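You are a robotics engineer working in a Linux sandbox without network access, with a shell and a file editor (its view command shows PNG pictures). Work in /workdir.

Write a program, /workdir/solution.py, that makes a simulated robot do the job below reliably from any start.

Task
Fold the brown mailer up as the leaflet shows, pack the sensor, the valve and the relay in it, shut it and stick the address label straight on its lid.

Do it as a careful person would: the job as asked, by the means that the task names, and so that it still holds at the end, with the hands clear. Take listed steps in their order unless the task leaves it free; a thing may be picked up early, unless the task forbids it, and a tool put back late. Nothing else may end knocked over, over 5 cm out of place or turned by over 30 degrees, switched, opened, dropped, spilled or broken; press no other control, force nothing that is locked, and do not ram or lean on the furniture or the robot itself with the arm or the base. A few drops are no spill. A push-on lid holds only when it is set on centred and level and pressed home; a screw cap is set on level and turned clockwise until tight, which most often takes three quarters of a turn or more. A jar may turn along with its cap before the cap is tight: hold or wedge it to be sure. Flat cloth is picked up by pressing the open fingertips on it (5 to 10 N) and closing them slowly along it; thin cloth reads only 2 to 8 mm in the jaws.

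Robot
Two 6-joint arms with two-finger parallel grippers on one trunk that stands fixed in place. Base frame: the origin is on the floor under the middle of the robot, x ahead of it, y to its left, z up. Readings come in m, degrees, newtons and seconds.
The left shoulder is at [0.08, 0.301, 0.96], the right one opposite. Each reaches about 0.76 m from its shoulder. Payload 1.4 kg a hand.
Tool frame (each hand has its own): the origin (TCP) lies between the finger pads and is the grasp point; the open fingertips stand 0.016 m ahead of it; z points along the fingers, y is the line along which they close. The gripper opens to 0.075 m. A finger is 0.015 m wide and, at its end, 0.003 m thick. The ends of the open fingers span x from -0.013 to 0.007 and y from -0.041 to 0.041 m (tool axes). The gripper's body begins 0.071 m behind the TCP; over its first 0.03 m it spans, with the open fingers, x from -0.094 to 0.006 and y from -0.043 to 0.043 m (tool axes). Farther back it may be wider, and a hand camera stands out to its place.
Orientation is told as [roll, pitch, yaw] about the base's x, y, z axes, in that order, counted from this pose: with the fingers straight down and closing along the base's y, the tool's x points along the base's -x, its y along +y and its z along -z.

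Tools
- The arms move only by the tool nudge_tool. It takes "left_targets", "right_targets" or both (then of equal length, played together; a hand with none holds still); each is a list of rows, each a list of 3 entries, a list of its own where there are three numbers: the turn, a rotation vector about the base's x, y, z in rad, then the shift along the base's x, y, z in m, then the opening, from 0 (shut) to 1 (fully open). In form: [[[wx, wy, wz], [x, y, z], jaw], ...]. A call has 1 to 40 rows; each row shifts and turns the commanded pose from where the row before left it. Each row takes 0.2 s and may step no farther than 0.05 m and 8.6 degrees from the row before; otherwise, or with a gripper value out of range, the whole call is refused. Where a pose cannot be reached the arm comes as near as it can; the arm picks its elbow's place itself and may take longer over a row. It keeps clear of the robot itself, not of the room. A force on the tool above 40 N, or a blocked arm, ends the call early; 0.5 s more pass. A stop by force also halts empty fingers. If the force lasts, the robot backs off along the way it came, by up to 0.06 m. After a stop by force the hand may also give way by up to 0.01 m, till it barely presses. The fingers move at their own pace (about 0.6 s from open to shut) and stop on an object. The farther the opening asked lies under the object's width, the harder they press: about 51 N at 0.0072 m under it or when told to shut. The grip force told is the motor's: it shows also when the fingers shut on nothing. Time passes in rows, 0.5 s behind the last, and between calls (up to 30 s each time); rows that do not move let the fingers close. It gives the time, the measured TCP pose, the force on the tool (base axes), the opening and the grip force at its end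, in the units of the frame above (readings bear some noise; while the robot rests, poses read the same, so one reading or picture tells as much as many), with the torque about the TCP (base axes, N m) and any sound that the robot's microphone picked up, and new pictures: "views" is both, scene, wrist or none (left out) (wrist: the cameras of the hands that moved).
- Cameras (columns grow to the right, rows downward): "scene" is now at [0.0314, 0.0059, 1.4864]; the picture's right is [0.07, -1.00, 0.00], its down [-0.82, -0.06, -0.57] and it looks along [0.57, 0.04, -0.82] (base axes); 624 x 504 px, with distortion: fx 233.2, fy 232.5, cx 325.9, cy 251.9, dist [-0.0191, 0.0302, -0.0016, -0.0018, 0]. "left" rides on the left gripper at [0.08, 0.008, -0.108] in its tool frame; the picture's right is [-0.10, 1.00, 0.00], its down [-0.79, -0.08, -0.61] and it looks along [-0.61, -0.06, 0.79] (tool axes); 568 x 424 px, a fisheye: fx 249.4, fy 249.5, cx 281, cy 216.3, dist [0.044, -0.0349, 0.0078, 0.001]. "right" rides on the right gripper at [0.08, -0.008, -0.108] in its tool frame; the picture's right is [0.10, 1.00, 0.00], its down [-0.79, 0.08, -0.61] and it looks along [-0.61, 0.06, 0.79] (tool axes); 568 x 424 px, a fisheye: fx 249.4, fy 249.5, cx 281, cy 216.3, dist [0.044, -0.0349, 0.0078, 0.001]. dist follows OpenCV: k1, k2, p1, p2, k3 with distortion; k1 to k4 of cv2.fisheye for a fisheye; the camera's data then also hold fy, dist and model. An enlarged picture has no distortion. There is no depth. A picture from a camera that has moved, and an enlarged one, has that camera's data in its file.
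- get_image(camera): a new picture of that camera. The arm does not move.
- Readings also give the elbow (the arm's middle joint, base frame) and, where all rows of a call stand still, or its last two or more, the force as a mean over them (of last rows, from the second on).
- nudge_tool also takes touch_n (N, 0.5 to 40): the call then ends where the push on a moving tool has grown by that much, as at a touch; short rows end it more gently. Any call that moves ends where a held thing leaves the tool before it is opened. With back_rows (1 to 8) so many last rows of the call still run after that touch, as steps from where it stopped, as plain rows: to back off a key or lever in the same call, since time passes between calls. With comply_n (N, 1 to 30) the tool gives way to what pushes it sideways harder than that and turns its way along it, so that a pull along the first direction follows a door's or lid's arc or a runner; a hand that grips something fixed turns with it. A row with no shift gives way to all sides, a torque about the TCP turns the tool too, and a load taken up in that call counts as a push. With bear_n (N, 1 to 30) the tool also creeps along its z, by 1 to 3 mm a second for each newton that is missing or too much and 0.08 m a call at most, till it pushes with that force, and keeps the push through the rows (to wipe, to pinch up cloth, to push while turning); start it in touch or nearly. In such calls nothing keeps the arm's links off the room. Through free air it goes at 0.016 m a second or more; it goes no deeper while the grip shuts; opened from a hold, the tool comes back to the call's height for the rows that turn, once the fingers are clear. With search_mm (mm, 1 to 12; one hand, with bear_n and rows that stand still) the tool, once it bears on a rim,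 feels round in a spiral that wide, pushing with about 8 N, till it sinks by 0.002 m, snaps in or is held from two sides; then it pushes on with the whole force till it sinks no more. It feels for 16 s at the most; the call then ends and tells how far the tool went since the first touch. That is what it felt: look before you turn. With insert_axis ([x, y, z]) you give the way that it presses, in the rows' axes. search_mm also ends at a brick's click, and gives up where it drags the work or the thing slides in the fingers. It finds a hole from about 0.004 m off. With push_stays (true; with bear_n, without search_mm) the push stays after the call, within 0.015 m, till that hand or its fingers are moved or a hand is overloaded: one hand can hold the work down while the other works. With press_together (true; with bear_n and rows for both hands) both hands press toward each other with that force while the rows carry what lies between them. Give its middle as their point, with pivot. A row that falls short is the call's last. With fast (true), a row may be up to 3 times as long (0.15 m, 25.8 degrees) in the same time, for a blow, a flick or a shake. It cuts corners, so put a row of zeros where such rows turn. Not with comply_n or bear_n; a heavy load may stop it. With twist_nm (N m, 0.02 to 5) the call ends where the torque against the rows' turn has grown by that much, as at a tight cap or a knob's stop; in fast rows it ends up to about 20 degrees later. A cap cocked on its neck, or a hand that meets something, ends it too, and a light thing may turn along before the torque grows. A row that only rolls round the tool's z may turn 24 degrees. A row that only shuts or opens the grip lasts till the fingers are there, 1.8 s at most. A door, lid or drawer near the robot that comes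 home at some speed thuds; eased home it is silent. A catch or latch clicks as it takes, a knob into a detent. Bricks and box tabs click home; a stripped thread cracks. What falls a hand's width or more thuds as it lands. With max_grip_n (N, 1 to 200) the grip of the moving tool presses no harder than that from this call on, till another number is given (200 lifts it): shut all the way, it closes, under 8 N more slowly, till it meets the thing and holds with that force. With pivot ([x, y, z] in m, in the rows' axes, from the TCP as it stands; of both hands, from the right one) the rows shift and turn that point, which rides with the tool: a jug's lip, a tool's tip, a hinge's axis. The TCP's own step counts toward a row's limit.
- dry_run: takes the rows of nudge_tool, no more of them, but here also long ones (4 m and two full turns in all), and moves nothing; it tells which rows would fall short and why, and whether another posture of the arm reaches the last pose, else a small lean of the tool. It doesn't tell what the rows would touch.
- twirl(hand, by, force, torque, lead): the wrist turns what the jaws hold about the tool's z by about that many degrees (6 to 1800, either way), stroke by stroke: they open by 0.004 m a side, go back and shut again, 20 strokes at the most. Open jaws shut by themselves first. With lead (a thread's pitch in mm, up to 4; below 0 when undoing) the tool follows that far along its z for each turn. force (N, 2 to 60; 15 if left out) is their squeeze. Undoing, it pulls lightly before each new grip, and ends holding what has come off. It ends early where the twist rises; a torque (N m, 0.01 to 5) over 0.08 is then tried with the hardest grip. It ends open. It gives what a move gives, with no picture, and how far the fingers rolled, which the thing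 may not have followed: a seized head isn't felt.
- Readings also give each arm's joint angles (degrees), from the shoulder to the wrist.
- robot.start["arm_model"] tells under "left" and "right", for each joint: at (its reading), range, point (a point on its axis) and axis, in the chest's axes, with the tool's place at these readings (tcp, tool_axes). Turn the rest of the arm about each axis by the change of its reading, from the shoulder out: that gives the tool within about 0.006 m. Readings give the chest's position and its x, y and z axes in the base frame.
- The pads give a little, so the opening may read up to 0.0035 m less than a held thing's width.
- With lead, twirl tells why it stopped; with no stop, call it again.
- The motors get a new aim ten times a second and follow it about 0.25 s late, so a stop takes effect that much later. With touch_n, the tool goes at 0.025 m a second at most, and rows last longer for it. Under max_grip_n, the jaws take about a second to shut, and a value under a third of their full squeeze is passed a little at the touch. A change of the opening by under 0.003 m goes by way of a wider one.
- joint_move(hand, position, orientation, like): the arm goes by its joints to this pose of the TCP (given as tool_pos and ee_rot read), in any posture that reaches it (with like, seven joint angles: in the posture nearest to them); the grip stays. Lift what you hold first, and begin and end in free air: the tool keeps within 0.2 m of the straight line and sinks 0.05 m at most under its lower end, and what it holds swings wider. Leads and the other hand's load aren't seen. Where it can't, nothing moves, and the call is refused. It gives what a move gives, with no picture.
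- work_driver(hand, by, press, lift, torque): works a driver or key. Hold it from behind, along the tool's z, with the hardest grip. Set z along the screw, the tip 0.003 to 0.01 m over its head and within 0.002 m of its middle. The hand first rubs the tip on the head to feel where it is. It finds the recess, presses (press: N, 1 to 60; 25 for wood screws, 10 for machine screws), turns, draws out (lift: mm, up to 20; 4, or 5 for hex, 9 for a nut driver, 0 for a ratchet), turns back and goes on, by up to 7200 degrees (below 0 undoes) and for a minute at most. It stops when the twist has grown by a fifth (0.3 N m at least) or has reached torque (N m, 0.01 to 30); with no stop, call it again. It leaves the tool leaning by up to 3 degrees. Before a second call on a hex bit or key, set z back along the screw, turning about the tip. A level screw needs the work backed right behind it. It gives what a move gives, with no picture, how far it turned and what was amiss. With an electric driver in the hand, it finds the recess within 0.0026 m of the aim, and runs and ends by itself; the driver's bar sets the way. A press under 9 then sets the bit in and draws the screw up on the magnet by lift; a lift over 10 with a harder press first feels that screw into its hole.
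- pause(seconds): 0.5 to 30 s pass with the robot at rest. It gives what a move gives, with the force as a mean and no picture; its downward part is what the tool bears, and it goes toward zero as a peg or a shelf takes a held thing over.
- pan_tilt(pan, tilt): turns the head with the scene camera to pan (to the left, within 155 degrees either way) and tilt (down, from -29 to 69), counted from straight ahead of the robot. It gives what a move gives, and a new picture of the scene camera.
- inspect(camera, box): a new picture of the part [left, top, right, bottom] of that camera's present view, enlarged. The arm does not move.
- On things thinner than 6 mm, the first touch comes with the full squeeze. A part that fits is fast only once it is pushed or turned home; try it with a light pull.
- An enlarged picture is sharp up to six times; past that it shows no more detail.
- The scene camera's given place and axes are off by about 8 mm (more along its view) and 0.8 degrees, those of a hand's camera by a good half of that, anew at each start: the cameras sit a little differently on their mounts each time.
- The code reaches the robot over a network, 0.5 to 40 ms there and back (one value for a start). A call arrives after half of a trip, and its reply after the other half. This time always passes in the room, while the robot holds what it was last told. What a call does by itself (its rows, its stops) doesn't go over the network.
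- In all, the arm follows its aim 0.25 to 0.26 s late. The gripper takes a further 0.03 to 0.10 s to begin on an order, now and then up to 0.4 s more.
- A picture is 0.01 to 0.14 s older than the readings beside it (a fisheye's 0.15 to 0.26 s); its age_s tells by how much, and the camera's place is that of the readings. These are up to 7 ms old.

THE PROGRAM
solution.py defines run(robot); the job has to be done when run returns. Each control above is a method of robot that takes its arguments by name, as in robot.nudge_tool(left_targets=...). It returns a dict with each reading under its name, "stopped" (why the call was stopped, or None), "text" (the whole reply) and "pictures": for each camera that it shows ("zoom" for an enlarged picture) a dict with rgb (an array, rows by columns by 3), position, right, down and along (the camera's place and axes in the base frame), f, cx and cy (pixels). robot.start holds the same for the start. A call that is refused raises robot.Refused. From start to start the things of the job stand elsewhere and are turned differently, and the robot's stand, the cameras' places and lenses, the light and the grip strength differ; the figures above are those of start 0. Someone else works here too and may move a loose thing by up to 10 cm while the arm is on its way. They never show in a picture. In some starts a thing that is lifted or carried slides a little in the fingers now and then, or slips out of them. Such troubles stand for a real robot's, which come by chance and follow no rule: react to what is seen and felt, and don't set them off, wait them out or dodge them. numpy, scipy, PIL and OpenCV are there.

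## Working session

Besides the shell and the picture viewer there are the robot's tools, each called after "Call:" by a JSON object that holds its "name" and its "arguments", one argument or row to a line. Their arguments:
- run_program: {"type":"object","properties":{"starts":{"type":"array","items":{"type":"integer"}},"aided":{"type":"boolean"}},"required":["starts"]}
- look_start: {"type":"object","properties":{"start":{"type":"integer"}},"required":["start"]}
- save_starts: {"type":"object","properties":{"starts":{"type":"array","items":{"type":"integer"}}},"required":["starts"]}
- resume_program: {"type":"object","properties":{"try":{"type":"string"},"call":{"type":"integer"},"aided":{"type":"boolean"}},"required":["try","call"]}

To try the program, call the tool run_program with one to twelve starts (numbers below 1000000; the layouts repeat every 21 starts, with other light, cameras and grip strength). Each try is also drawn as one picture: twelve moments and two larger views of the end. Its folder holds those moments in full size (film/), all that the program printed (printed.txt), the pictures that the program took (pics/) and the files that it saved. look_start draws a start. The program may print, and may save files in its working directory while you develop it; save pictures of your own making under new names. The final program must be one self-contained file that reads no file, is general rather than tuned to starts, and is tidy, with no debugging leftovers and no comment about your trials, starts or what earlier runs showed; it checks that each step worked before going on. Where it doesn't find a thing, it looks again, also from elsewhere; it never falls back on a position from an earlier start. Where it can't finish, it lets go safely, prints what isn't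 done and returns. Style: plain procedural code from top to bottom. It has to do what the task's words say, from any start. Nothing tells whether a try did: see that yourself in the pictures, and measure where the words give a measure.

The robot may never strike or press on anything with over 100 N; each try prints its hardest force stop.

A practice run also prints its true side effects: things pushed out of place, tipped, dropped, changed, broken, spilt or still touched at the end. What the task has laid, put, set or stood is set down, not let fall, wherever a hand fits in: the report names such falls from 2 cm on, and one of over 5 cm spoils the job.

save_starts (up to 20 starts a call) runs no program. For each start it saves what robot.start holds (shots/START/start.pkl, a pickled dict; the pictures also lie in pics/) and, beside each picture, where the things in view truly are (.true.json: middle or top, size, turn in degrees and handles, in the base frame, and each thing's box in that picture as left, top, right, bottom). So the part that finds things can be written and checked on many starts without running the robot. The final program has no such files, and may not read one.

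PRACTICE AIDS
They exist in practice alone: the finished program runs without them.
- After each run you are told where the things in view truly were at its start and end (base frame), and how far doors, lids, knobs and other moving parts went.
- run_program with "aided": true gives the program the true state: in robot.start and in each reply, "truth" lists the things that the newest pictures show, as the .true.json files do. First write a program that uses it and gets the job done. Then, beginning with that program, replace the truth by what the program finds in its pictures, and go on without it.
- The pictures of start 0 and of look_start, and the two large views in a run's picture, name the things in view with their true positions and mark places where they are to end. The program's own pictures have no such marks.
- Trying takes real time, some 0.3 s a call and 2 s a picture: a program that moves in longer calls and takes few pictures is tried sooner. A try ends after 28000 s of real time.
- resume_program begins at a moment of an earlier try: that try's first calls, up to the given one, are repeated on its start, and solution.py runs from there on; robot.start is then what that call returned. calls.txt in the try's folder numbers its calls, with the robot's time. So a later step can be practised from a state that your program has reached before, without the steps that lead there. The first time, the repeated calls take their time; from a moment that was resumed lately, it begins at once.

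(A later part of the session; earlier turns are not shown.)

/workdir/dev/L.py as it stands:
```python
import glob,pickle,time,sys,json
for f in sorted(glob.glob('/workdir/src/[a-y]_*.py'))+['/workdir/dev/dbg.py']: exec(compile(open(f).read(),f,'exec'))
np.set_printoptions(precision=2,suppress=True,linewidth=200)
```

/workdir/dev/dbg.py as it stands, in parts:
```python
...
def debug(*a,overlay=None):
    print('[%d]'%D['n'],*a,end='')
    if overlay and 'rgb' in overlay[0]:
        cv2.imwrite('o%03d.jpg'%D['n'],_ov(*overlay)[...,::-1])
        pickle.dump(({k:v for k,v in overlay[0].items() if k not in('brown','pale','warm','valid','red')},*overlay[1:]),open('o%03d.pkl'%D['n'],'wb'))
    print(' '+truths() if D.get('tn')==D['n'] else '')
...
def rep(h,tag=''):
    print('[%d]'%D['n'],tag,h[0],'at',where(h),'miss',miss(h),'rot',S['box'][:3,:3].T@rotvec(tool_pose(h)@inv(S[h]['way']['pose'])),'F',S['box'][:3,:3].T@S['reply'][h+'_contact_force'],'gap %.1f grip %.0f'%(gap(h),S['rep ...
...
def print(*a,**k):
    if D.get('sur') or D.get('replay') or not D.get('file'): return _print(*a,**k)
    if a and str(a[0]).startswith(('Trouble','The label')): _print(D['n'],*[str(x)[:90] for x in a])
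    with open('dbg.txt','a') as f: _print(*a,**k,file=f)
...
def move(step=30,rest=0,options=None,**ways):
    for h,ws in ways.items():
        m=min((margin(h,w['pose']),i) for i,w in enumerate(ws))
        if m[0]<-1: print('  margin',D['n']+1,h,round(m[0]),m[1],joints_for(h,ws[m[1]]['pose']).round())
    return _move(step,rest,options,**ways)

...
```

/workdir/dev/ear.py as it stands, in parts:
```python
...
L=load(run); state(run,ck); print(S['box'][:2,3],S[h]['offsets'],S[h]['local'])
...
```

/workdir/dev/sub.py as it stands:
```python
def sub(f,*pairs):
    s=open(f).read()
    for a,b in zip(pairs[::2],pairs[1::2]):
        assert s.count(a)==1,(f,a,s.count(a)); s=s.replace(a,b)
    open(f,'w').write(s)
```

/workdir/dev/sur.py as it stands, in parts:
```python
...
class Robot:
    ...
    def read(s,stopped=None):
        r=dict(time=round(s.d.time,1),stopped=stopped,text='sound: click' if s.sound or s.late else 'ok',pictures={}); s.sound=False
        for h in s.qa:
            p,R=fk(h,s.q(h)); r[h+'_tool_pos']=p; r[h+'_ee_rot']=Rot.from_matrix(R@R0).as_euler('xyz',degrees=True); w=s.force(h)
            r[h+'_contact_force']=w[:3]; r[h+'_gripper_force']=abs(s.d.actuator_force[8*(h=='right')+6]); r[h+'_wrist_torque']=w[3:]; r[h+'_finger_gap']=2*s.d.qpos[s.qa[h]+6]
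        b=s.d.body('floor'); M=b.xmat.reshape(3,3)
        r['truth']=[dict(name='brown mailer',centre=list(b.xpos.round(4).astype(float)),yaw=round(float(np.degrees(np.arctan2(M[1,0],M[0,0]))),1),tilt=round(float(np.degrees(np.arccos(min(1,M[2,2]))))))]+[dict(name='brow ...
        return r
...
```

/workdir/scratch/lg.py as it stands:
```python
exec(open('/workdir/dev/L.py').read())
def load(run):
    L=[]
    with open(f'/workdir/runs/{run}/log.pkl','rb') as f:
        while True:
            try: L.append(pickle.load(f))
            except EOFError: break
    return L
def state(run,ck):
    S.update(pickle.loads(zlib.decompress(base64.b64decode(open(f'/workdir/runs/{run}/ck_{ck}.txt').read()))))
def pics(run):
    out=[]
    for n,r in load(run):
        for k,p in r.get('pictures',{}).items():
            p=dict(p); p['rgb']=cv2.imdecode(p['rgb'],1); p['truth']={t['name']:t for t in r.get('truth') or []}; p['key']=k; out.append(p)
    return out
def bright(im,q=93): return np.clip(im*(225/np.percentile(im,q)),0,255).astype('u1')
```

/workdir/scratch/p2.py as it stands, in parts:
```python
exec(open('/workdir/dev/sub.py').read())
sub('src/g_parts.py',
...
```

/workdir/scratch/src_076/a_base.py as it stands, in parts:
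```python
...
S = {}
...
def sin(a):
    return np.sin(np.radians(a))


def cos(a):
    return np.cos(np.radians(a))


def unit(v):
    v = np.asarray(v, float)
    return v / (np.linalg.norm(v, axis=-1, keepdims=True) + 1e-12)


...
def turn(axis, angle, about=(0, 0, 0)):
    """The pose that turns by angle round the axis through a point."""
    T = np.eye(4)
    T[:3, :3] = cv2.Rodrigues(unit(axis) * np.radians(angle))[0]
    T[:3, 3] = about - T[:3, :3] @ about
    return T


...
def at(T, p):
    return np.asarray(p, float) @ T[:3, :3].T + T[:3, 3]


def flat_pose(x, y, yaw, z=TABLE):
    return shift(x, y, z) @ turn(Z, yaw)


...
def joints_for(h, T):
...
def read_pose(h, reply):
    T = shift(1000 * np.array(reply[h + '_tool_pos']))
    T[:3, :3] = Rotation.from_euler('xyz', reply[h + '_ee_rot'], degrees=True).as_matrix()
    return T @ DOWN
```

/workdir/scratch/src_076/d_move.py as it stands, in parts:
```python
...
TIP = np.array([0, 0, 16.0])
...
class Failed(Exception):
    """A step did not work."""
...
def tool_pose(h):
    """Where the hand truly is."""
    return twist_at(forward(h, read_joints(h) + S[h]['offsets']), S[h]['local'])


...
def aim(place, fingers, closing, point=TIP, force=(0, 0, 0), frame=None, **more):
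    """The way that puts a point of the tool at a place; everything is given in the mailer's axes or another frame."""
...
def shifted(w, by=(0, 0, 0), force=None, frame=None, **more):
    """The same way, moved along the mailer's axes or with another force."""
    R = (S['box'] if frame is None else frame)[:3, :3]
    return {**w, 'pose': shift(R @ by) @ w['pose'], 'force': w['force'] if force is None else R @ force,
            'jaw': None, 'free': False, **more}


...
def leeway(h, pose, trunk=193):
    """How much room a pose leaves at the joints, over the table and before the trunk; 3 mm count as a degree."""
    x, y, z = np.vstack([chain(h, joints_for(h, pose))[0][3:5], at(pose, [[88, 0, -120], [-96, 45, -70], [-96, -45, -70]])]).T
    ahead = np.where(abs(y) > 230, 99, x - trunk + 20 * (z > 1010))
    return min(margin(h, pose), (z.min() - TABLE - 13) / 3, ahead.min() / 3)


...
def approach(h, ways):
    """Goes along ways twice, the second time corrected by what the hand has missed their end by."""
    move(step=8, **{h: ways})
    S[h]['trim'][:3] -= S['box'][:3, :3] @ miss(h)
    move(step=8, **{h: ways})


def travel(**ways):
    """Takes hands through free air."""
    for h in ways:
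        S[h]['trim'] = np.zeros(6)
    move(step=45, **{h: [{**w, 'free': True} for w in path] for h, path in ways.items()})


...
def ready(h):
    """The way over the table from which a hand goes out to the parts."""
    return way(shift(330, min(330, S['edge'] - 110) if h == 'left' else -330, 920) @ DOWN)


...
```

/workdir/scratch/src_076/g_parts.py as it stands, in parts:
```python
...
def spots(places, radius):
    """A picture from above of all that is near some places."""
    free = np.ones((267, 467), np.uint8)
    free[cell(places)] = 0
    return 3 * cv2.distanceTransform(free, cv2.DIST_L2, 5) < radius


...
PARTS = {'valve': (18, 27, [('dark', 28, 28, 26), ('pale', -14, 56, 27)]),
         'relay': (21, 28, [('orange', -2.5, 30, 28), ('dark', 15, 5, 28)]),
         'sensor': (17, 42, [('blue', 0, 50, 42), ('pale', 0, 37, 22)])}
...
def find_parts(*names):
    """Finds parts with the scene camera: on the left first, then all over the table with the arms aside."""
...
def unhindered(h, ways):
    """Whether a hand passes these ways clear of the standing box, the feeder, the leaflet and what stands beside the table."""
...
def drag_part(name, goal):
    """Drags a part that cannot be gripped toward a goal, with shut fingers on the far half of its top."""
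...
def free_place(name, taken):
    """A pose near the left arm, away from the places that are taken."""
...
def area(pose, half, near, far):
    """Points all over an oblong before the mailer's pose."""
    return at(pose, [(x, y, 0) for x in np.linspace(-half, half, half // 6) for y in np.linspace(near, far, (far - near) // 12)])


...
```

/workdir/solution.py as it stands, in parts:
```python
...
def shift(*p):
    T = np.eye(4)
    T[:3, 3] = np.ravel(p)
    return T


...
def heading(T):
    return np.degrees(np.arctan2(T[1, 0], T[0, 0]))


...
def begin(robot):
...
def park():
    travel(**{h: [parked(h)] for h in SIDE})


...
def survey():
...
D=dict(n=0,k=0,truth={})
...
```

```bash
cd /workdir; cat src/g_parts.py
```

```text
# ---------------------------------------------------------------- the table

def cell(p):
    """The row and column of places in a picture from above."""
    return tuple(np.moveaxis(np.clip((np.asarray(p)[..., :2] - (100, -700)) / 3, 0, (266, 466)).round().astype(int), -1, 0))


def blank_outline(pose):
    return at(pose, np.vstack([points[0][::3] for points, _ in RIMS.values()]))


def spots(places, radius):
    """A picture from above of all that is near some places."""
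    free = np.ones((267, 467), np.uint8)
    free[cell(places)] = 0
    return 3 * cv2.distanceTransform(free, cv2.DIST_L2, 5) < radius


def find_table():
    """The table's front and left edge: the first straight borders outward from the blank."""
    log = np.log(from_above(S['view'], scene_camera(S['view']), S['view']['rgb'][..., 0].astype(np.float32)) + 6)
    log[spots(blank_outline(S['box']), 45)] = np.nan
    row, column = cell(at(S['box'], [0, 50, 0]))

    def border(strip):
        step = strip[2:] - strip[:-2]
        alike = np.maximum((step > 0.055).sum(1), (step < -0.055).sum(1))
        return 3 * np.argmax(np.r_[alike > np.maximum(0.6 * np.isfinite(step).sum(1), 45), True])

    strip = log[:row + 31, max(column - 130, 0):column + 150]
    first = max(row + 15 - border(strip[::-1]) // 3, 0)
    darkening = np.ma.median(np.ma.masked_invalid(strip[2:] - strip[:-2])[first:first + 25], 1)
    S['front'] = 115 + 3 * (first + darkening.argmax())
    first = cell([S['front'] + 30, 0])[0]
    S['edge'] = -700 + 3 * column + border(log[first:first + 150, column:].T)


def on_table(place, inside):
    return S['front'] + inside < place[0] < S['front'] + 680 and S['edge'] - 1000 + inside < place[1] < S['edge'] - inside


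def map_room(parts):
    """How far each place is from the things on the table that are neither the blank nor a part."""
    log = np.log(from_above(S['view'], scene_camera(S['view']), S['view']['rgb'].astype(np.float32).mean(2)) + 6)
    busy = abs(cv2.GaussianBlur(log, (0, 0), 1) - cv2.GaussianBlur(log, (0, 0), 2.5)) > 0.05
    x, y = np.mgrid[100:900:3, -700:700:3]
    busy &= (x > S['front'] + 20) & (y < S['edge'] - 20) & (y > S['edge'] - 970)
    floor = np.mgrid[-230:231:6, -124:300:6].reshape(2, -1).T
    floor = np.c_[floor, 0 * floor[:, 0]][FLAT[floor[:, 1] + 150, floor[:, 0] + 250] > 0]
    busy &= ~spots(at(S['box'], floor), 20) & ~spots([p[:3, 3] for p in parts], 70)
    busy |= np.maximum.accumulate(busy & (x > S['front'] + 460))
    S['room'] = np.minimum(3 * cv2.distanceTransform((~busy).astype(np.uint8), cv2.DIST_L2, 5), 200).round()


# ---------------------------------------------------------------- finding the parts
# A part's own axes: the origin is on the table under the place to grip, x runs along it.

# The height of each part, its width, and its patches from above: colour, middle, length and width.
PARTS = {'valve': (18, 27, [('dark', 28, 28, 26), ('pale', -14, 56, 27)]),
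         'relay': (21, 28, [('orange', -2.5, 30, 28), ('dark', 15, 5, 28)]),
         'sensor': (17, 42, [('blue', 0, 50, 42), ('pale', 0, 37, 22)])}


def colours(pic):
    """How blue, orange, dark and pale each pixel is, from 0 to 1, beside the table round it."""
    log = np.log(cv2.GaussianBlur(pic['rgb'].astype(np.float32), (0, 0), 0.6) + 6)
    grey = (abs(pic['warm']) < 0.1) & (pic['valid'] > 0)
    grey &= log[..., 1] > np.percentile(log[..., 1][grey], 70) - 0.35
    small = cv2.resize(np.dstack([log[..., 1] * grey, grey]).astype(np.float32), None, fx=0.125, fy=0.125, interpolation=cv2.INTER_AREA)
    total, share = np.moveaxis(cv2.resize(cv2.GaussianBlur(small, (0, 0), 4), grey.shape[::-1]), -1, 0)
    light = log[..., 1] - (total + 0.01 * np.median(log[..., 1][grey])) / (share + 0.01)
    redder = log[..., 0] - log[..., 1]
    redder = (redder - np.median(redder[grey])) * pic['valid']
    plain = np.interp(abs(pic['warm']), [0.25, 0.4], [1, 0]) * pic['valid']
    maps = dict(blue=np.interp(pic['warm'], [-0.6, -0.35], [1, 0]) * pic['valid'],
                orange=np.interp(redder, [0.24, 0.31], [0, 1]),
                dark=np.interp(light, [-0.8, -0.5], [1, 0]) * plain, pale=np.interp(light, [-0.2, 0.05], [0, 1]) * plain,
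                light=np.exp(light))
    return {k: m.astype(np.float32) for k, m in maps.items()}


def part_picture(name, yaw, foot):
    """The colours of a part as they show on the plane of its top, where its foot appears shifted; 1.5 mm a pixel."""
    patches = PARTS[name][2]
    picture = np.zeros((81, 81), np.uint8)
    for drop, shown in ((foot, [i for i, p in enumerate(patches) if p[3] > 25]), (0, range(len(patches)))):
        for i in shown:
            _, x, length, width = patches[i]
            top = at(turn(Z, yaw), [(x + a * length / 2, b * width / 2, 0) for a in (1, -1) for b in (1, -1)])[:, :2]
            hull = cv2.convexHull(((np.vstack([top, top + drop])[:, ::-1] / 1.5 + 40) * 8).astype(np.int32))
            cv2.fillConvexPoly(picture, hull, 0 if np.any(drop) and patches[i][0] == 'pale' else i + 1, shift=3)
    return {k: np.isin(picture, [i + 1 for i, p in enumerate(patches) if p[0] == k]).astype(np.float32) for k, *_ in patches}


def valve_ports(light, yaw):
    """How well each place of a picture from above shows the valve's row of three dark ports."""
    x, y = np.mgrid[-60:61:1.5, -60:61:1.5]
    u, v = x * cos(yaw) + y * sin(yaw) + 14, y * cos(yaw) - x * sin(yaw)
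    body = ((abs(u) < 24) & (abs(v) < 11)).astype(np.float32)
    ports = np.interp(np.hypot(wrap(u, 16.8), v), [3.5, 6.5], [0, 1])
    ports = (body * (ports - ports[body > 0].mean())).astype(np.float32)
    total, squares, fit = (cv2.matchTemplate(a, b, cv2.TM_CCORR) for a, b in ((light, body), (light ** 2, body), (light, ports)))
    return fit / np.linalg.norm(ports) / np.sqrt((squares - total ** 2 / body.sum()).clip(0) + 2)


def without_fingers(h):
    """A picture of a hand's camera, in which the open fingers do not count."""
    pic = picture(h)
    finger = np.vstack([FINGER_EDGE, [(7, 52, -24), (7, 67, -46), (7, 67, -62), (7, 40, -62), (-96, 40, -62), (-72, 67, -46)]])
    for points in (finger, finger * [1, -1, 1], [(x, y, z) for x in (-96, 7) for y in (-50, 0, 50) for z in (-62, -110)]):
        hull = cv2.convexHull(project(pic, at(inv(S[h]['mount']), points)).astype(np.int32))
        cv2.fillConvexPoly(pic['valid'], hull, 0)
    pic['valid'] = cv2.erode(pic['valid'], np.ones((9, 9), np.uint8))
    return pic


def see_part(name, pic, camera, least, near=None):
    """The pose of a part in a picture, where it fits at least so well; or None."""
    height, _, patches = PARTS[name]
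    maps = colours(pic)
    _, _, boxes, middles = cv2.connectedComponentsWithStats((from_above(pic, camera, maps[patches[0][0]], height) > 0.5).astype(np.uint8))
    places = [np.array([100 + 3 * i, -700 + 3 * j]) for (*_, area), (j, i) in zip(boxes, middles) if 20 < area < 500]
    if near is not None:
        places = [p for p in places + [near[:2, 3]] if np.linalg.norm(p - near[:2, 3]) < 130]
    found = [(least, None)]
    for place in [np.r_[p, TABLE + height] for p in places if on_table(p, 20)]:
        x, y = np.mgrid[-105:106:1.5, -105:106:1.5]
        px = project(pic, at(inv(camera), place + np.stack([x, y, 0 * x], -1)))
        seen = {k: sample(m, px) for k, m in maps.items()}
        foot = (camera[:2, 3] - place[:2]) * height / (camera[2, 3] - TABLE)

        def fit(yaw):
            score = 0
            for k, shape in part_picture(name, yaw, foot).items():
                weight, rim = (0.4, 0) if k == 'pale' else (1, 4)
                shape = shape - 0.6 * (cv2.dilate(shape, np.ones((2 * rim + 1, 2 * rim + 1))) - shape)
                worth = np.sqrt(shape.clip(0).sum())
                score = score + np.dstack([cv2.matchTemplate(seen[k], shape, cv2.TM_CCORR) / worth, np.full((61, 61), worth)]) * weight
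            score = score[..., 0] / score[..., 1]
            _, best, _, (j, i) = cv2.minMaxLoc(0.35 * score + 0.5 * valve_ports(seen['light'], yaw) if name == 'valve' else score)
            return best, place[0] + 1.5 * (i - 30), place[1] + 1.5 * (j - 30), yaw

        rough = max(fit(yaw) for yaw in range(0, 360, 15))[3]
        best, x, y, yaw = max(fit(rough + d) for d in range(-9, 10, 3))
        debug('part', name, round(best, 2), round(x), round(y), yaw)
        found.append((best, flat_pose(x, y, yaw)))
    return max(found, key=lambda f: f[0])[1]


def find_parts(*names):
    """Finds parts with the scene camera: on the left first, then all over the table with the arms aside."""
    missing = list(names)
    for least in (0.52, 0.4):
        for x, y, half in ((480, 270, 340), (480, 330, 300), (450, 0, 250), (480, -300, 320), (680, 150, 300)):
            pic = enlarged([x, y, TABLE], half)
            for name in list(missing):
                part = see_part(name, pic, scene_camera(pic), least)
                if part is not None:
                    S['parts'][name] = part
                    missing.remove(name)
            if not missing:
                return
            travel(**{h: [aside(h)] for h in SIDE})
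    raise Failed('the %s is not to be seen' % missing[0])


# ---------------------------------------------------------------- carrying the parts

HAND = np.array([(x, y, z) for x in (-96, -45, 7) for y in (-48, 48) for z in (-62, -84)] + [(0, -42, 16), (0, 42, 16)]
                + [(x, 0, -120) for x in (50, 80, 105)] + [(x, y, z) for x in (-80, -10) for y in (-35, 35) for z in (-140, -200, -260)])
GRIP = 13.5  # how high over its foot a part is gripped
SLOTS = {'valve': (-48, 8, 19), 'relay': (48, 6, -19), 'sensor': (0, 6, 0)}  # where each lies in the box, and how the hand leans there


def gripping(pose, slant, up=0, **more):
    """The way of fingers that have a part between them; they slant along its x axis."""
    return aim([0, 0, GRIP + up], [sin(slant), 0, -cos(slant)], Y, [0, 0, 8], frame=pose, **more)


def unhindered(h, ways):
    """Whether a hand passes these ways clear of the standing box, the feeder, the leaflet and what stands beside the table."""
    path = [ways[0]] + [w for a, b in zip(ways, ways[1:]) for w in between(h, a, {**b, 'free': True}, 45)]
    points = np.vstack([at(w['pose'], HAND) for w in path])
    x, y, z = at(inv(S['box']), points).T
    near_box = (abs(x) < 105) & (abs(y) < 72) & (z < 85) | (abs(x) < 150) & (y > 50) & (y < 110) & (z < 260)
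    crowded = (S['room'][cell(points)] < 6) & (z < np.where(points[:, 0] > S['front'] + 480, 300, 90))
    beside = (points[:, 1] > S['edge'] + 20) & (points[:, 0] > S['front'] + 160) & (z < 260)
    return all(leeway(h, w['pose']) > 4 for w in ways) and not np.any(crowded | beside | near_box & (S['folds'].get('back', 0) > 45))


def route_to(goal, slant):
    """The ways that take a held part over its place; into the box they lead over the left wall."""
    if goal[2, 3] < TABLE + 1:
        return [gripping(goal, slant, 60)]
    across = at(inv(S['box']), goal[:3, 3])[0]
    return [gripping(S['box'] @ flat_pose(x, y, 90, 0), slant, 90) for x, y in ((-215, -10), (across, 0))]


def plan_grip(name, goal):
    """The hand, the part's pose as the jaws will turn it, and the slant, with which it can go to a goal; or None."""
    boxed = goal[2, 3] > TABLE + 1
    options = [(abs(skew) + abs(slant - (35 if boxed else 15)) / 2 + 25 * (spin % 180 > 0) + 60 * (h == 'right'), h, spin + skew, slant)
               for h in (['left'] if boxed else SIDE) for spin in range(0, 360, 90 if name == 'relay' and not boxed else 180)
               for skew in (0, 12, -12, 24, -24) for slant in (range(30, 46, 5) if boxed else range(0, 61, 10))]
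    for _, h, spin, slant in sorted(options):
        part = S['parts'][name] @ turn(Z, spin)
        ways = [ready(h), gripping(part, slant, 60), gripping(part, slant), gripping(part, slant, 60)] + route_to(goal, slant)[:1]
        if unhindered(h, ways + [gripping(goal, slant)] * (not boxed)):
            return h, part, slant


def drag_part(name, goal):
    """Drags a part that cannot be gripped toward a goal, with shut fingers on the far half of its top."""
    toward = unit((goal - S['parts'][name])[:3, 3] * [1, 1, 0])
    place = S['parts'][name][:3, 3] - 6 * toward
    length = np.clip(np.linalg.norm(goal[:2, 3] - place[:2]), 40, 110)
    radial = np.degrees(np.arctan2(place[1] - 300, place[0] - 60))
    stroke = ((50, 80, 0), (0, 20, 0), (0, 0, 0), (0, 0, 4), (5, 0, 4), (length, 0, 4), (length, 0, 0), (length + 10, 60, 0))
    for swing, slant, roll in itertools.product((0, -25, 25, -50, 50), (30, 40, 50, 57, 64), (0, 60, -60, 90, -90)):
        frame = flat_pose(*place[:2], radial + swing)
        fingers, pull = np.array([sin(slant), 0, -cos(slant)]), frame[:3, :3].T @ toward
        ways = [aim(along * pull + (PARTS[name][0] + up) * Z, fingers, at(turn(fingers, roll), Y), [6 * cos(roll), 0, 16],
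                    force * (0.5 * pull * (along > 0) - Z), frame, jaw=0)
                for along, up, force in stroke]
        if unhindered('left', [ready('left')] + ways):
            debug('drag', swing, slant, roll)
            travel(left=[ready('left')] + ways[:2])
            settle('left', close=2)
            move(step=10, left=ways[2:4])
            rep('left')
            move(step=10, left=ways[4:])
            travel(left=[ready('left')])
            return
    raise Failed('the %s is out of reach' % name)


def come_over(name, goal):
    """Brings a hand over a part and follows the part if it has moved; returns the grip, or None where there is none."""
    for _ in range(3):
        plan = plan_grip(name, goal)
        if plan is None:
            return None
        h, part, slant = plan
        debug('carry', name, h, slant, round(heading(part)))
        travel(**{h: [ready(h), gripping(part, slant, 60, jaw=OPEN)]})
        seen = see_part(name, without_fingers(h), hand_camera(h), 0.39, part)
        debug('seen', None if seen is None else ((inv(S['parts'][name]) @ seen)[:2, 3], round(wrap(heading(seen) - heading(S['parts'][name]), 180))))
        near = seen is not None and np.linalg.norm((seen - part)[:2, 3]) < 15
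        if near and abs(wrap(heading(seen) - heading(S['parts'][name]), 180)) < 25:
            return h, shift(*(seen - part)[:2, 3], 0) @ part, slant
        travel(**{h: [ready(h), parked(h)]})
        find_parts(name)
    plan = plan_grip(name, goal)
    if plan is not None:
        travel(**{plan[0]: [ready(plan[0]), gripping(*plan[1:], 60, jaw=OPEN)]})
    return plan


def lower(h, goal, slant):
    """Lowers a held part onto its place, and tries a little to each side where it lands on something."""
    for aside in (0, 7, -7):
        place = goal @ shift(0, aside, 0)
        move(step=12, **{h: [gripping(place, slant, 30)]})
        settle(h, close=3, tries=2)
        move(step=6, **{h: [gripping(place, slant), gripping(place, slant, force=-Z)]})
        rep(h, 'down')
        if miss(h)[2] < 8:
            break
    move(rest=2, **{h: [gripping(place, slant, jaw=gap(h) + 8)]})
    S['carried'] = None
    move(step=12, **{h: [gripping(place, slant, 25)]})


def carry(name, goal):
    """Picks a part up and sets it down at a goal; tells whether it got there."""
    plan = come_over(name, goal)
    if plan is None:
        return False
    h, part, slant = plan
    width = PARTS[name][1]
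    move(step=12, **{h: [gripping(part, slant, 30, jaw=width + 30), gripping(part, slant, 12)]})
    settle(h, close=3, tries=1)
    move(step=5, **{h: [gripping(part, slant)]})
    move(rest=3, **{h: [gripping(part, slant, jaw=0)]})
    S['carried'] = plan
    rep(h, 'grip')
    move(step=15, **{h: [gripping(part, slant, 60)]})
    route = route_to(goal, slant)
    for passed, w in enumerate(route + [None]):
        if gap(h) < 10:
            S['carried'] = None
            travel(**{h: [S[h]['way']] + route[:passed][::-1] + [ready(h)]})
            return False
        if w:
            travel(**{h: [w]})
    lower(h, goal, slant)
    move(step=15, **{h: route[-1:]})
    travel(**{h: route[::-1] + [ready(h)]})
    return True


def free_place(name, taken):
    """A pose near the left arm, away from the places that are taken."""
    others = [p[:3, 3] for other, p in S['parts'].items() if other != name]
    x, y = np.mgrid[100:900:3, -700:700:3]
    free = ~taken & (S['room'] > 70) & (x > S['front'] + 60) & (y < S['edge'] - 55) & (np.hypot(x - 60, y - 300) < 620)
    for p in others:
        free &= np.hypot((x - p[0]) / 105, (y - p[1]) / 85) > 1
    if not free.any():
        raise Failed('there is no room for the %s' % name)
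    best = np.argmin(np.where(free, np.hypot(x - 520, y - 330), 1e9))
    return flat_pose(x.flat[best], y.flat[best], 0)


def put_aside(name, taken):
    """Sets a part down near the left arm, or drags it closer where there is no grip for that."""
    goal = free_place(name, taken)
    if plan_grip(name, goal) is None:
        drag_part(name, goal)
    else:
        carry(name, goal)


def clear_away(taken):
    """Takes the parts off the places that the blank and the hands need."""
    for _ in range(10):
        name = next((name for name, part in S['parts'].items() if taken[cell(part[:3, 3])]), None)
        if name is None:
            return
        put_aside(name, cv2.dilate(taken.astype(np.uint8), np.ones((7, 7))) > 0)
        park()
        find_parts(*PARTS)
    raise Failed('the parts cannot be cleared away')


def in_box(part):
    x, y, _ = at(inv(S['box']), part[:3, 3])
    return abs(x) < 85 and abs(y) < 58


def pack(name):
    """Lays a part in its place in the box."""
    x, y, lean = SLOTS[name]
    for _ in range(6):
        find_parts(name)
        if in_box(S['parts'][name]):
            return
        goal = S['box'] @ flat_pose(x, y, 90, CARD + abs(lean) / 5) @ turn(X, lean, GRIP * Z)
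        if plan_grip(name, goal) is None:
            put_aside(name, spots(area(S['box'], 170, -130, 400), 60))
            done = False
        else:
            done = carry(name, goal)
        check(5, lid=4)
        pic = enlarged(at(S['box'], [0, 0, 20]), 200)
        part = see_part(name, pic, scene_camera(pic), 0.4, goal)
        debug('packed', name, done, None if part is None else (at(inv(S['box']), part[:3, 3])[:2], round(heading(inv(S['box']) @ part))), parts_truth())
        if done and part is not None and in_box(part):
            S['parts'][name] = part
            return
    raise Failed('the %s cannot be packed' % name)


# ---------------------------------------------------------------- bringing the blank into place

MIDDLE = shift(0, 35, 0)  # the point round which it is turned


def area(pose, half, near, far):
    """Points all over an oblong before the mailer's pose."""
    return at(pose, [(x, y, 0) for x in np.linspace(-half, half, half // 6) for y in np.linspace(near, far, (far - near) // 12)])


def crowding(points, wanted):
    return np.sum((wanted - S['room'][cell(points)]).clip(0) ** 2, -1) / wanted ** 2


def walls_pose(pose):
    """Where the side walls are rolled: as near as the trunk and the table's edge allow."""
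    return flat_pose(max(380, S['front'] + 68), pose[1, 3], -90)


def work_pose():
    """Where the blank can be folded with room for the hands, and with the fewest parts in the way."""
    def cost(pose):
        x, y = pose[:2, 3]
        hands = np.vstack([area(pose, 320, -55, 85), area(pose, 190, -85, 200)])
        beyond = max(np.hypot(walls_pose(pose)[0, 3] + 40, 210 - abs(y)) - 478, 0)  # the nearer arm has to reach a back ear
        return (30 * crowding(hands, 10) + 10 * crowding(blank_outline(pose), 10) + abs(y) + 3 * max(y + 400 - S['edge'], 0)
                + 5 * beyond - x)

    return min((flat_pose(max(x, S['front'] + 100), y, -90) for x in (383, 389, 395) for y in range(-100, 141, 10)), key=cost)


def swept_by(route):
    """The blank's outline at the stations of a route of (x, y, yaw) of its middle."""
    stations = np.vstack([np.linspace(a, b, 10) for a, b in zip(route, route[1:])])
    outline = blank_outline(inv(MIDDLE))[::2, :2] @ [1, 1j]
    points = outline * np.exp(1j * np.radians(stations[:, 2:])) + (stations[:, :2] @ [1, 1j])[:, None]
    return np.stack([points.real, points.imag], -1)


def station(pose):
    return np.array([*(pose @ MIDDLE)[:2, 3], heading(pose)])


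def plan_route(goal):
    """The route to a pose that keeps the blank off the feeder and the leaflet, straight or by way of a place to turn."""
    def cost(route):
        swept = swept_by(route)
        left = max(swept[..., 1].max() + 150 - S['edge'], 0)
        return 5 * crowding(swept, 18).max() + left / 10 + len(route) + abs(np.diff(route, axis=0)).sum() / 100

    a, b = station(S['box']), station(goal)
    short = wrap(b[2] - a[2])
    routes = []
    for spin in [short] + [short - 360 * np.sign(short)] * bool(abs(short) > 100):
        end = np.r_[b[:2], a[2] + spin]
        routes += [np.array([a, end])] + [np.array([a] + [(x, y, a[2] + t * spin) for t in turns] + [end])
                                         for x in range(int(b[0]) - 30, int(b[0]) + 60, 30) for y in range(-120, 151, 30)
                                         for turns in ([0], [0.5], [1], [0, 1])]
    return min(routes, key=cost)


def solid_spot(point):
    """The nearest place on the flat blank that is clear of its edges, creases and slots."""
    plain = cv2.dilate(FLAT, np.ones((33, 39))) == cv2.erode(FLAT, np.ones((33, 39)))
    places = np.argwhere(plain & (FLAT > 0))[:, ::-1] - (250, 150)
    return places[np.linalg.norm(places - point[:2], axis=1).argmin()]


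def slide(goal):
    """Drags the blank toward (x, y, yaw) with the shut fingers of both hands, turning it by 50 degrees at the most."""
    start = station(S['box'])
    spin = wrap(goal[2] - start[2])
    path = np.r_[goal[:2] - start[:2], spin] / (abs(spin) // 50 + 1)

    def pressing(h, t, down, drag=0):
        s = SIDE[h]
        spot = solid_spot(at(MIDDLE @ turn(Z, -start[2] - 0.5 * path[2]), [0, 100 * s, 0]))
        places = [at(flat_pose(*(start + u * path)) @ inv(MIDDLE), [*spot, CARD + 1]) for u in (t, t + 0.01)]
        radial = (places[0] - [60, 300 * s, 0]) * [1, 1, 0]
        fingers = unit(radial) * np.clip((np.linalg.norm(radial) - 420) / 250, 0, 0.8) - Z
        return aim(places[0], fingers, at(turn(Z, (t - 0.5) * path[2]), Y), frame=np.eye(4), jaw=0,
                   force=down * (drag * unit(places[1] - places[0]) - Z))

    travel(**{h: [shifted(pressing(h, 0, 0), 90 * Z, jaw=0), shifted(pressing(h, 0, 0), 20 * Z)] for h in SIDE})
    move(step=8, **{h: [pressing(h, 0, 0), pressing(h, 0, 7)] for h in SIDE})
    move(step=15, rest=1, **{h: [pressing(h, t, 7, 0.55) for t in np.linspace(0, 1, 6)] for h in SIDE})
    lift(left=0, right=0)
    S['box'] = flat_pose(*(start + path)) @ inv(MIDDLE)
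    park()
    look(moved=25, half=330)


def slide_to(stop, slack):
    for _ in range(11):
        off = stop - station(S['box'])
        if max(np.linalg.norm(off[:2]) / 12, abs(wrap(off[2])) / 3.5) < slack:
            return
        slide(stop)
    raise Failed('the blank does not slide into place')


def place_blank():
    """Clears the parts away and slides the blank to where it is to be folded."""
    goal = S['place'] = work_pose()
    route = plan_route(goal)
    debug('route', route)
    later = S['later'] = shutting_pose(goal)
    hands = np.vstack([area(goal, 285, -45, 20), area(goal, 170, -130, 125), area(later, 165, -130, 400), blank_outline(goal)])
    clear_away(spots(swept_by(route), 55) | spots(hands, 50))
    for stop in route[1:-1]:
        slide_to(stop, 2)
    slide_to(route[-1], 1)


def shutting_pose(pose):
    """Where the box is packed and shut."""
    x = max(418, S['front'] + 72)
    liked = np.interp(pose[1, 3], [20, 60], [-30, 10])
    y = min(range(-100, 141, 10), key=lambda y: 30 * crowding(area(flat_pose(x, y, -90), 125, -85, 85), 10) + abs(y - liked))
    return flat_pose(x, y, -90)


def drag_box(goal, slack=1):
    """Takes the box to a pose by its front wall."""
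    for _ in range(3):
        if max(np.linalg.norm((goal - S['box'])[:2, 3]) / 10, abs(wrap(heading(goal) - heading(S['box']))) / 2.5) < slack:
            return
        h = 'left' if S['box'][1, 3] > 60 else 'right'
        hold = on_front_wall(h, 0)
        travel(**{h: [idle(hold, 90, jaw=36), idle(hold, 45)]})
        settle(h, close=3, tries=2)
        move(step=12, **{h: [hold] + [{**hold, 'jaw': 0}] * 4})
        pull = 0.6 * unit((goal - S['box'])[:3, 3])
        S['box'] = goal
        move(step=10, rest=1, **{h: [{**on_front_wall(h, 0), 'force': pull}]})
        lift(90, **{h: 36})
        park()
        look(moved=8, unsure={'lid': 4})


def on_front_wall(h, down):
    return aim([-30 * SIDE[h], -61, 42], [0.45 * SIDE[h], 0, -1], SIDE[h] * Y, force=-down * Z)
```

```bash
cd /workdir; grep -l "\] drag " runs/0[67]*/dbg.txt; for r in $(grep -l "\] drag " runs/0[67]*/dbg.txt | grep -v 077); do grep -A1 "\] drag " $r | cut -d'|' -f1; done; cat dev/ear.py; python3 - <<'E'
exec(open('/workdir/scratch/lg.py').read())
np.set_printoptions(precision=0,suppress=True,linewidth=220)
run='077_start246'; L=load(run); state(run,'11')
for i in range(289,340):
    n,r=L[i]
    if 'left_tool_pos' not in r: 
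        print(i+1,n,[(t['name'],t.get('middle'),t.get('turn')) for t in r.get('truth') or [] if t['name']=='relay']); continue
    S['reply']=r; S['left']['local']=np.zeros(6)
    print(i+1,n,at(tool_pose('left'),TIP),np.array(r['left_contact_force']),joints_for('left',read_pose('left',r)))
    if i>322: break
E
```

```text
runs/065_start15/dbg.txt
runs/066_start15/dbg.txt
runs/077_start246/dbg.txt
[263] drag 0 50 90 
[266]  l at [-209.6  351.3   23.4] miss [ 2.9 -1.6  2.4] rot [-0.5 -0.1 -0.4] F [-0.2  0.4  5.8] gap 0.1 grip 42
--
[272] drag 0 50 90 
[276]  l at [-210.6  353.4   22.9] miss [2.7 0.2 1.9] rot [-0.  -0.4 -0.7] F [-0.5 -4.3  6.1] gap 0.0 grip 41
--
[282] drag 0 50 90 
[285]  l at [-212.1  356.2   23. ] miss [1.5 3.3 2. ] rot [ 0.4 -0.  -0.3] F [ 0.4 -1.6  4.6] gap 0.0 grip 42
--
[291] drag 0 50 90 
[294]  l at [-213.2  354.8   23.2] miss [0.7 1.7 2.2] rot [ 0.3 -0.  -0.1] F [-0.3 -2.   3.3] gap 0.0 grip 42
--
[301] drag 0 50 90 
[306]  l at [-212.9  353.5   24.4] miss [1.  0.4 3.4] rot [-0.  -0.3 -0.3] F [-0.9 -6.6  4.2] gap 0.0 grip 38
--
[312] drag 0 50 90 
[317]  l at [-213.6  354.    24.1] miss [0.6 1.  3.1] rot [ 0.  -0.1 -0. ] F [-2.3 -5.8  3.7] gap 0.1 grip 41
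--
[328] drag 0 50 90 
[330]  l at [-212.1  355.5   22.2] miss [2.5 1.5 1.2] rot [-0.4 -0.3 -0.2] F [0.4 0.4 3.8] gap 0.0 grip 31
--
[336] drag 0 50 90 
[341]  l at [-211.   351.8   22.5] miss [ 3.7 -0.8  1.5] rot [ 0.1 -0.3 -0.8] F [0.2 1.7 3.5] gap 0.2 grip 41
--
[348] drag 0 50 60 
[353]  l at [-219.3  347.2   23.7] miss [2.6 0.6 2.7] rot [ 0.2 -1.  -0.1] F [0.7 2.  5. ] gap 0.0 grip 41
--
[359] drag 0 50 60 
[364]  l at [-224.5  341.5   23.6] miss [ 1.  -2.1  2.6] rot [-0.2 -0.5 -0.5] F [ 0.5 -2.6  4.2] gap 0.0 grip 42
[248] drag 0 50 90 
[253]  l at [-211.   354.6   24.5] miss [ 1.  -0.6  3.5] rot [-0.5 -0.5  0.1] F [-0.4 -0.4  3.9] gap 0.2 grip 41
--
[259] drag 0 50 60 
[264]  l at [-215.3  350.9   25.5] miss [ 1.6 -0.7  4.5] rot [0.5 0.  0.3] F [0.2 1.6 4.6] gap 0.1 grip 41
exec(open('/workdir/scratch/lg.py').read())
import sys
np.set_printoptions(precision=0,suppress=True,linewidth=220)
run,ck,a,b=sys.argv[1],sys.argv[2],int(sys.argv[3]),int(sys.argv[4]); h=sys.argv[5]
L=load(run); state(run,ck); print(S['box'][:2,3],S[h]['offsets'],S[h]['local'])
for i in range(a,b+1):
    n,r=L[i-1]
    if n!='nudge_tool': continue
    S['reply']=r; t={x['name'].replace('brown mailer ',''):x for x in r.get('truth') or []}
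    T=inv(S['box'])@tool_pose(h)
    print(i,at(T,TIP),T[:3,2]*100,'gap %.0f'%gap(h),'F',S['box'][:3,:3].T@r[h+'_contact_force'],read_joints(h),{k:round(v['now']) for k,v in t.items() if k in sys.argv[6:]}, at(inv(S['box']),1000*np.array(t['brown mailer']['centre'])) if 'brown mailer' in t else '')
290 inspect [('relay', None, None)]
291 nudge_tool [770. 182. 781.] [-6.  1.  2.] [ 15.  80.  37.  11.  96. -85.]
292 nudge_tool [773. 182. 782.] [-6.  1.  1.] [ 15.  81.  35.  13.  96. -85.]
293 nudge_tool [773. 182. 782.] [ 2. -0. -0.] [ 15.  81.  35.  13.  96. -85.]
294 nudge_tool [766. 184. 767.] [ 5. -1. -1.] [ 15.  81.  37.  13.  96. -85.]
295 nudge_tool [774. 181. 762.] [-7.  1.  5.] [ 15.  84.  33.  11.  96. -85.]
296 nudge_tool [653. 205. 812.] [ 3. -1. -1.] [ 16.  47.  96. -14.  97. -84.]
297 nudge_tool [332. 259. 903.] [ 2. -1.  0.] [  9.  12. 106.  61.  93.   8.]
298 nudge_tool [271. 398. 942.] [1. 1. 1.] [-20.   0. 109.  69.  93. -18.]
299 inspect [('relay', None, None)]
300 inspect [('relay', None, None)]
301 inspect [('relay', None, None)]
302 nudge_tool [771. 187. 781.] [-6.  1.  1.] [ 14.  80.  38.  11.  96. -85.]
303 nudge_tool [763. 187. 767.] [ 4. -2. -1.] [ 15.  80.  40.  11.  96. -85.]
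304 nudge_tool [774. 186. 788.] [ 0. -0.  0.] [ 15.  80.  37.  11.  97. -85.]
305 nudge_tool [765. 188. 769.] [ 4. -1. -1.] [ 14.  80.  40.  11.  96. -85.]
306 nudge_tool [768. 185. 762.] [-2.  1.  5.] [ 15.  81.  39.   9.  96. -85.]
307 nudge_tool [649. 206. 817.] [ 4. -1. -1.] [ 16.  46.  98. -15.  97. -84.]
308 nudge_tool [333. 258. 899.] [ 2. -0.  0.] [  9.  12. 106.  61.  93.   8.]
309 nudge_tool [267. 396. 940.] [2. 0. 1.] [-20.  -1. 110.  69.  93. -18.]
310 inspect [('relay', None, None)]
311 inspect [('relay', None, None)]
312 inspect [('relay', None, None)]
313 nudge_tool [767. 188. 780.] [-6.  0.  1.] [ 14.  78.  41.   9.  96. -85.]
314 nudge_tool [763. 191. 772.] [ 4. -2. -2.] [ 14.  78.  42.  10.  97. -85.]
315 nudge_tool [761. 192. 767.] [ 7. -2. -2.] [ 14.  78.  43.   9.  96. -85.]
316 nudge_tool [764. 192. 773.] [-2. -1. -2.] [ 14.  78.  43.   8.  96. -85.]
317 nudge_tool [768. 189. 763.] [ 1. -0.  4.] [ 14.  80.  41.   7.  96. -85.]
318 nudge_tool [653. 210. 828.] [ 4. -0. -0.] [ 15.  45.  98. -15.  97. -84.]
319 nudge_tool [330. 259. 900.] [ 2. -1.  1.] [  9.  12. 106.  61.  93.   8.]
320 nudge_tool [270. 396. 941.] [1. 0. 0.] [-19.   0. 110.  69.  93. -18.]
321 inspect [('relay', None, None)]
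322 inspect [('relay', None, None)]
323 inspect [('relay', None, None)]
324 nudge_tool [762. 198. 783.] [-6.  2.  2.] [ 13.  79.  35.  14.  96. -55.]
```

```bash
cd /workdir; python3 - <<'E'
s=open('src/g_parts.py').read()
a=s.index('def drag_part'); b=s.index('def come_over')
new='''def drag_part(name, goal):
    """Drags a part that cannot be gripped toward a goal, with shut fingers hooked over its far edge or else on its top."""
    part, (height, _, patches) = S['parts'][name], PARTS[name]
    toward = unit((goal - part)[:3, 3] * [1, 1, 0])
    u, v, _ = -toward @ part[:3, :3]
    edge = min(1 / max(abs(v) / (PARTS[name][1] / 2), 1e-3), max(x * np.sign(u) + length / 2 for _, x, length, _ in patches) / abs(u))
    far = np.clip(np.linalg.norm((goal - part)[:2, 3]), 40, 110) + 10
    stroke = ((50, 80, 0), (0, 20, 0), (0, -5, 0), (0, -5, 1.5), (5, -5, 1.5), (far, -5, 1.5), (far - 5, 10, 0), (far, 60, 0))
    radial = np.degrees(np.arctan2(part[1, 3] - 300, part[0, 3] - 60))
    for behind, swing, slant, roll in itertools.product((edge + 14, edge + 9, edge + 4, 6), (0, -25, 25, -50, 50), (30, 40, 50, 55, 60),
                                                        (0, 60, -60, 80, -80)):
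        frame = flat_pose(*(part[:3, 3] - behind * toward)[:2], radial + swing)
        fingers, pull = np.array([sin(slant), 0, -cos(slant)]), frame[:3, :3].T @ toward
        ways = [aim(along * pull + (height + up) * Z, fingers, at(turn(fingers, roll), Y), [6 * cos(roll), 0, 16],
                    force * (0.5 * pull * (along > 0) - Z), frame, jaw=0)
                for along, up, force in stroke]
        if all(leeway('left', w['pose']) > 4 for w in ways[1:3]) and unhindered('left', [ready('left')] + ways):
            debug('drag', round(edge), round(behind), swing, slant, roll)
            travel(left=[ready('left')] + ways[:1])
            approach('left', [shifted(ways[1], 15 * Z), ways[1]])
            move(step=10, left=ways[2:4])
            rep('left')
            move(step=10, left=ways[4:])
            travel(left=[ready('left')])
            return
    raise Failed('the %s is out of reach' % name)


'''
open('src/g_parts.py','w').write(s[:a]+new+s[b:])
E
cat dev/dbg.py | head -70; cat dev/L.py
```

```text
def overlay(pic,T,folds,up=1):
    im=cv2.resize(pic['rgb'],None,fx=up,fy=up,interpolation=cv2.INTER_CUBIC); im=np.clip(im*(225/np.percentile(im,95)),0,255).astype('u1').copy(); poses=panel_poses(folds)
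    for name,(rim,_) in RIMS.items():
        p=project(pic,at(T@poses[name],rim.mean(0))); cv2.polylines(im,[(np.clip((p+.5)*up-.5,-3000,3000)*8).astype('i4')],True,(255,0,255),1,cv2.LINE_AA,3)
    for p in match(pic,T,folds,3)[2]: cv2.circle(im,tuple(((p+.5)*up).astype(int)),1,(0,255,0),-1)
    return im
def sheet(I,cols=3,w=None,out='/workdir/scratch/m.png'):
    w=w or I[0].shape[1]; h=int(w*I[0].shape[0]/I[0].shape[1]); I=[cv2.resize(i,(w,h),interpolation=cv2.INTER_AREA) for i in I]; I+=[I[0]*0]*(-len(I)%cols)
    cv2.imwrite(out,np.vstack([np.hstack(I[i:i+cols]) for i in range(0,len(I),cols)])[...,::-1])
import pickle,zlib,base64,traceback,time
np.set_printoptions(precision=1,suppress=True,linewidth=200)
D=dict(n=0,k=0,truth={})
_call=call
def call(name,**kw):
    r=_call(name,**kw); D['n']+=1
    if not D.get('sur') and not D.get('replay'):
        with open('log.pkl','ab') as f: pickle.dump((name,{**r,'pictures':{k:{**p,'rgb':cv2.imencode('.png',p['rgb'])[1]} for k,p in (r.get('pictures') or {}).items()}}),f)
    if r.get('truth'): D['truth']={t['name'].replace('brown mailer ',''):t for t in r['truth']}; D['tn']=D['n']
    ex=[l for l in r.get('text','').split('\n') if l and name=='nudge_tool' and not l.startswith(('left_','right_','time','chest','head','left joint','right joint','stops so far'))]
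    if ex: print('  !',D['n'],ex)
    return r
_ov=overlay
def debug(*a,overlay=None):
    print('[%d]'%D['n'],*a,end='')
    if overlay and 'rgb' in overlay[0]:
        cv2.imwrite('o%03d.jpg'%D['n'],_ov(*overlay)[...,::-1])
        pickle.dump(({k:v for k,v in overlay[0].items() if k not in('brown','pale','warm','valid','red')},*overlay[1:]),open('o%03d.pkl'%D['n'],'wb'))
    print(' '+truths() if D.get('tn')==D['n'] else '')
def truths():
    T=D['truth']; o=' '.join('%s=%.0f'%(k.replace('left ','L').replace('right ','R').replace(' wall','').replace(' ',''),v['now']) for k,v in T.items() if abs(v.get('now',0))>0.7)
    if 'brown mailer' in T: t=T['brown mailer']; o+=' box%s y%.0f t%d'%(at(inv(S['box']),np.array(t['centre'])*1000).round(0),wrap(t['yaw']-heading(S['box'])),t['tilt'])
    return '| '+o
def rep(h,tag=''):
    print('[%d]'%D['n'],tag,h[0],'at',where(h),'miss',miss(h),'rot',S['box'][:3,:3].T@rotvec(tool_pose(h)@inv(S[h]['way']['pose'])),'F',S['box'][:3,:3].T@S['reply'][h+'_contact_force'],'gap %.1f grip %.0f'%(gap(h),S['reply'][h+'_gripper_force']))
def peek(tag='',cam='scene',c=(0,0,30),half=170):
    if D.get('sur'): call('inspect')
    elif cam=='scene': p=enlarged(at(S['box'],c),half)
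    else: p=picture(cam)
    debug(tag)
    if not D.get('sur') and not D.get('replay'): cv2.imwrite('o%03d.jpg'%D['n'],np.clip(p['rgb'][...,::-1]*(225/np.percentile(p['rgb'],95)),0,255).astype("u1"))
def checkpoint(name):
    st={k:v for k,v in S.items() if k not in('robot','reply','view','picture')}; st['view']={k:(v if k!='rgb' else np.zeros(v.shape,'u1')) for k,v in S['view'].items() if k not in('brown','pale','warm','valid','red')}
    st['reply']={k:v for k,v in S['reply'].items() if k not in('pictures','truth')}
    open('ck_%s.txt'%name,'w').write(base64.b64encode(zlib.compress(pickle.dumps(st))).decode()); print('CHECKPOINT',name,'call',D['n'],'t',S['reply']['time'])
    open('ck_%s.n'%name,'w').write(str(D['n']))
def restore(robot):
    t,n=STATE[min(STATE,key=lambda t:abs(t-robot.start['time']))]; S.update(pickle.loads(zlib.decompress(base64.b64decode(t)))); S['robot']=robot; D['n']=n
_print=print
def print(*a,**k):
    if D.get('sur') or D.get('replay') or not D.get('file'): return _print(*a,**k)
    if a and str(a[0]).startswith(('Trouble','The label')): _print(D['n'],*[str(x)[:90] for x in a])
    with open('dbg.txt','a') as f: _print(*a,**k,file=f)
def parts_truth():
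    T=D['truth']; b=T.get('brown mailer')
    if not b: return ''
    B=flat_pose(b['centre'][0]*1000,b['centre'][1]*1000,b['yaw'])
    return [(k[0],at(inv(B),np.array(T[k]['centre'])*1000).round().tolist(),round(wrap(T[k]['yaw']-b['yaw'])),round(T[k]['tilt'])) for k in PARTS if k in T and np.linalg.norm(np.subtract(T[k]['centre'],b['centre']))<0.15]

_move=move
def move(step=30,rest=0,options=None,**ways):
    for h,ws in ways.items():
        m=min((margin(h,w['pose']),i) for i,w in enumerate(ws))
        if m[0]<-1: print('  margin',D['n']+1,h,round(m[0]),m[1],joints_for(h,ws[m[1]]['pose']).round())
    return _move(step,rest,options,**ways)

def label_truth():
    T=D['truth']; b=T.get('brown mailer'); l=[v for k,v in T.items() if 'label' in k and 'feed' not in k]
    if not b or not l: return ''
    return at(inv(flat_pose(b['centre'][0]*1000,b['centre'][1]*1000,b['yaw'])),np.array(l[0]['centre'])*1000),round(wrap(l[0]['yaw']-b['yaw'],90),1),l[0].get('tilt')
PEEK=False
import glob,pickle,time,sys,json
for f in sorted(glob.glob('/workdir/src/[a-y]_*.py'))+['/workdir/dev/dbg.py']: exec(compile(open(f).read(),f,'exec'))
np.set_printoptions(precision=2,suppress=True,linewidth=200)
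```

```bash
cd /workdir; python3 - <<'E'
exec(open('/workdir/dev/sub.py').read())
sub('src/g_parts.py',
"    u, v, _ = -toward @ part[:3, :3]\n    edge = min(1 / max(abs(v) / (PARTS[name][1] / 2), 1e-3), max(x * np.sign(u) + length / 2 for _, x, length, _ in patches) / abs(u))\n",
"    u, v, _ = -toward @ part[:3, :3]\n    edge = max(x * u + (length * abs(u) + width * abs(v)) / 2 for _, x, length, width in patches)\n",
"""    for behind, swing, slant, roll in itertools.product((edge + 14, edge + 9, edge + 4, 6), (0, -25, 25, -50, 50), (30, 40, 50, 55, 60),
                                                        (0, 60, -60, 80, -80)):
""","""    for behind, swing, slant, roll in itertools.product((edge + 12, edge + 7, edge + 2, edge / 2), (0, -25, 25, -50, 50),
                                                        (30, 40, 50, 55, 60), (0, 60, -60, 80, -80)):
""")
E
cat > dev/e36.py <<'E'
def run(robot):
    begin(robot); survey()
    name=max(PARTS,key=lambda n:np.linalg.norm(S['parts'][n][:2,3]-[60,300]))
    for i in range(2):
        p=S['parts'][name]; goal=shift(*(70*unit([60,300]-p[:2,3])),0)@p if i else free_place(name,spots(area(S['box'],170,-130,400),60))
        t=time.process_time(); drag_part(name,goal); park(); find_parts(name); T=D['truth'].get(name)
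        print(name,p[:2,3],heading(p).round(),'goal',goal[:2,3],'->',S['parts'][name][:2,3],T and (T['centre'],T['yaw'],T['tilt']),round(time.process_time()-t,1))
E
python3 - <<'E'
s=open('/workdir/src/g_parts.py').read()
E
dev/mk.sh dev/e36.py; sed -i "s/^def debug(\*a,overlay=None):/def debug(*a,overlay=None):\n    if a[:1]!=('drag',): return/" solution.py
```

```text
(no output)
```

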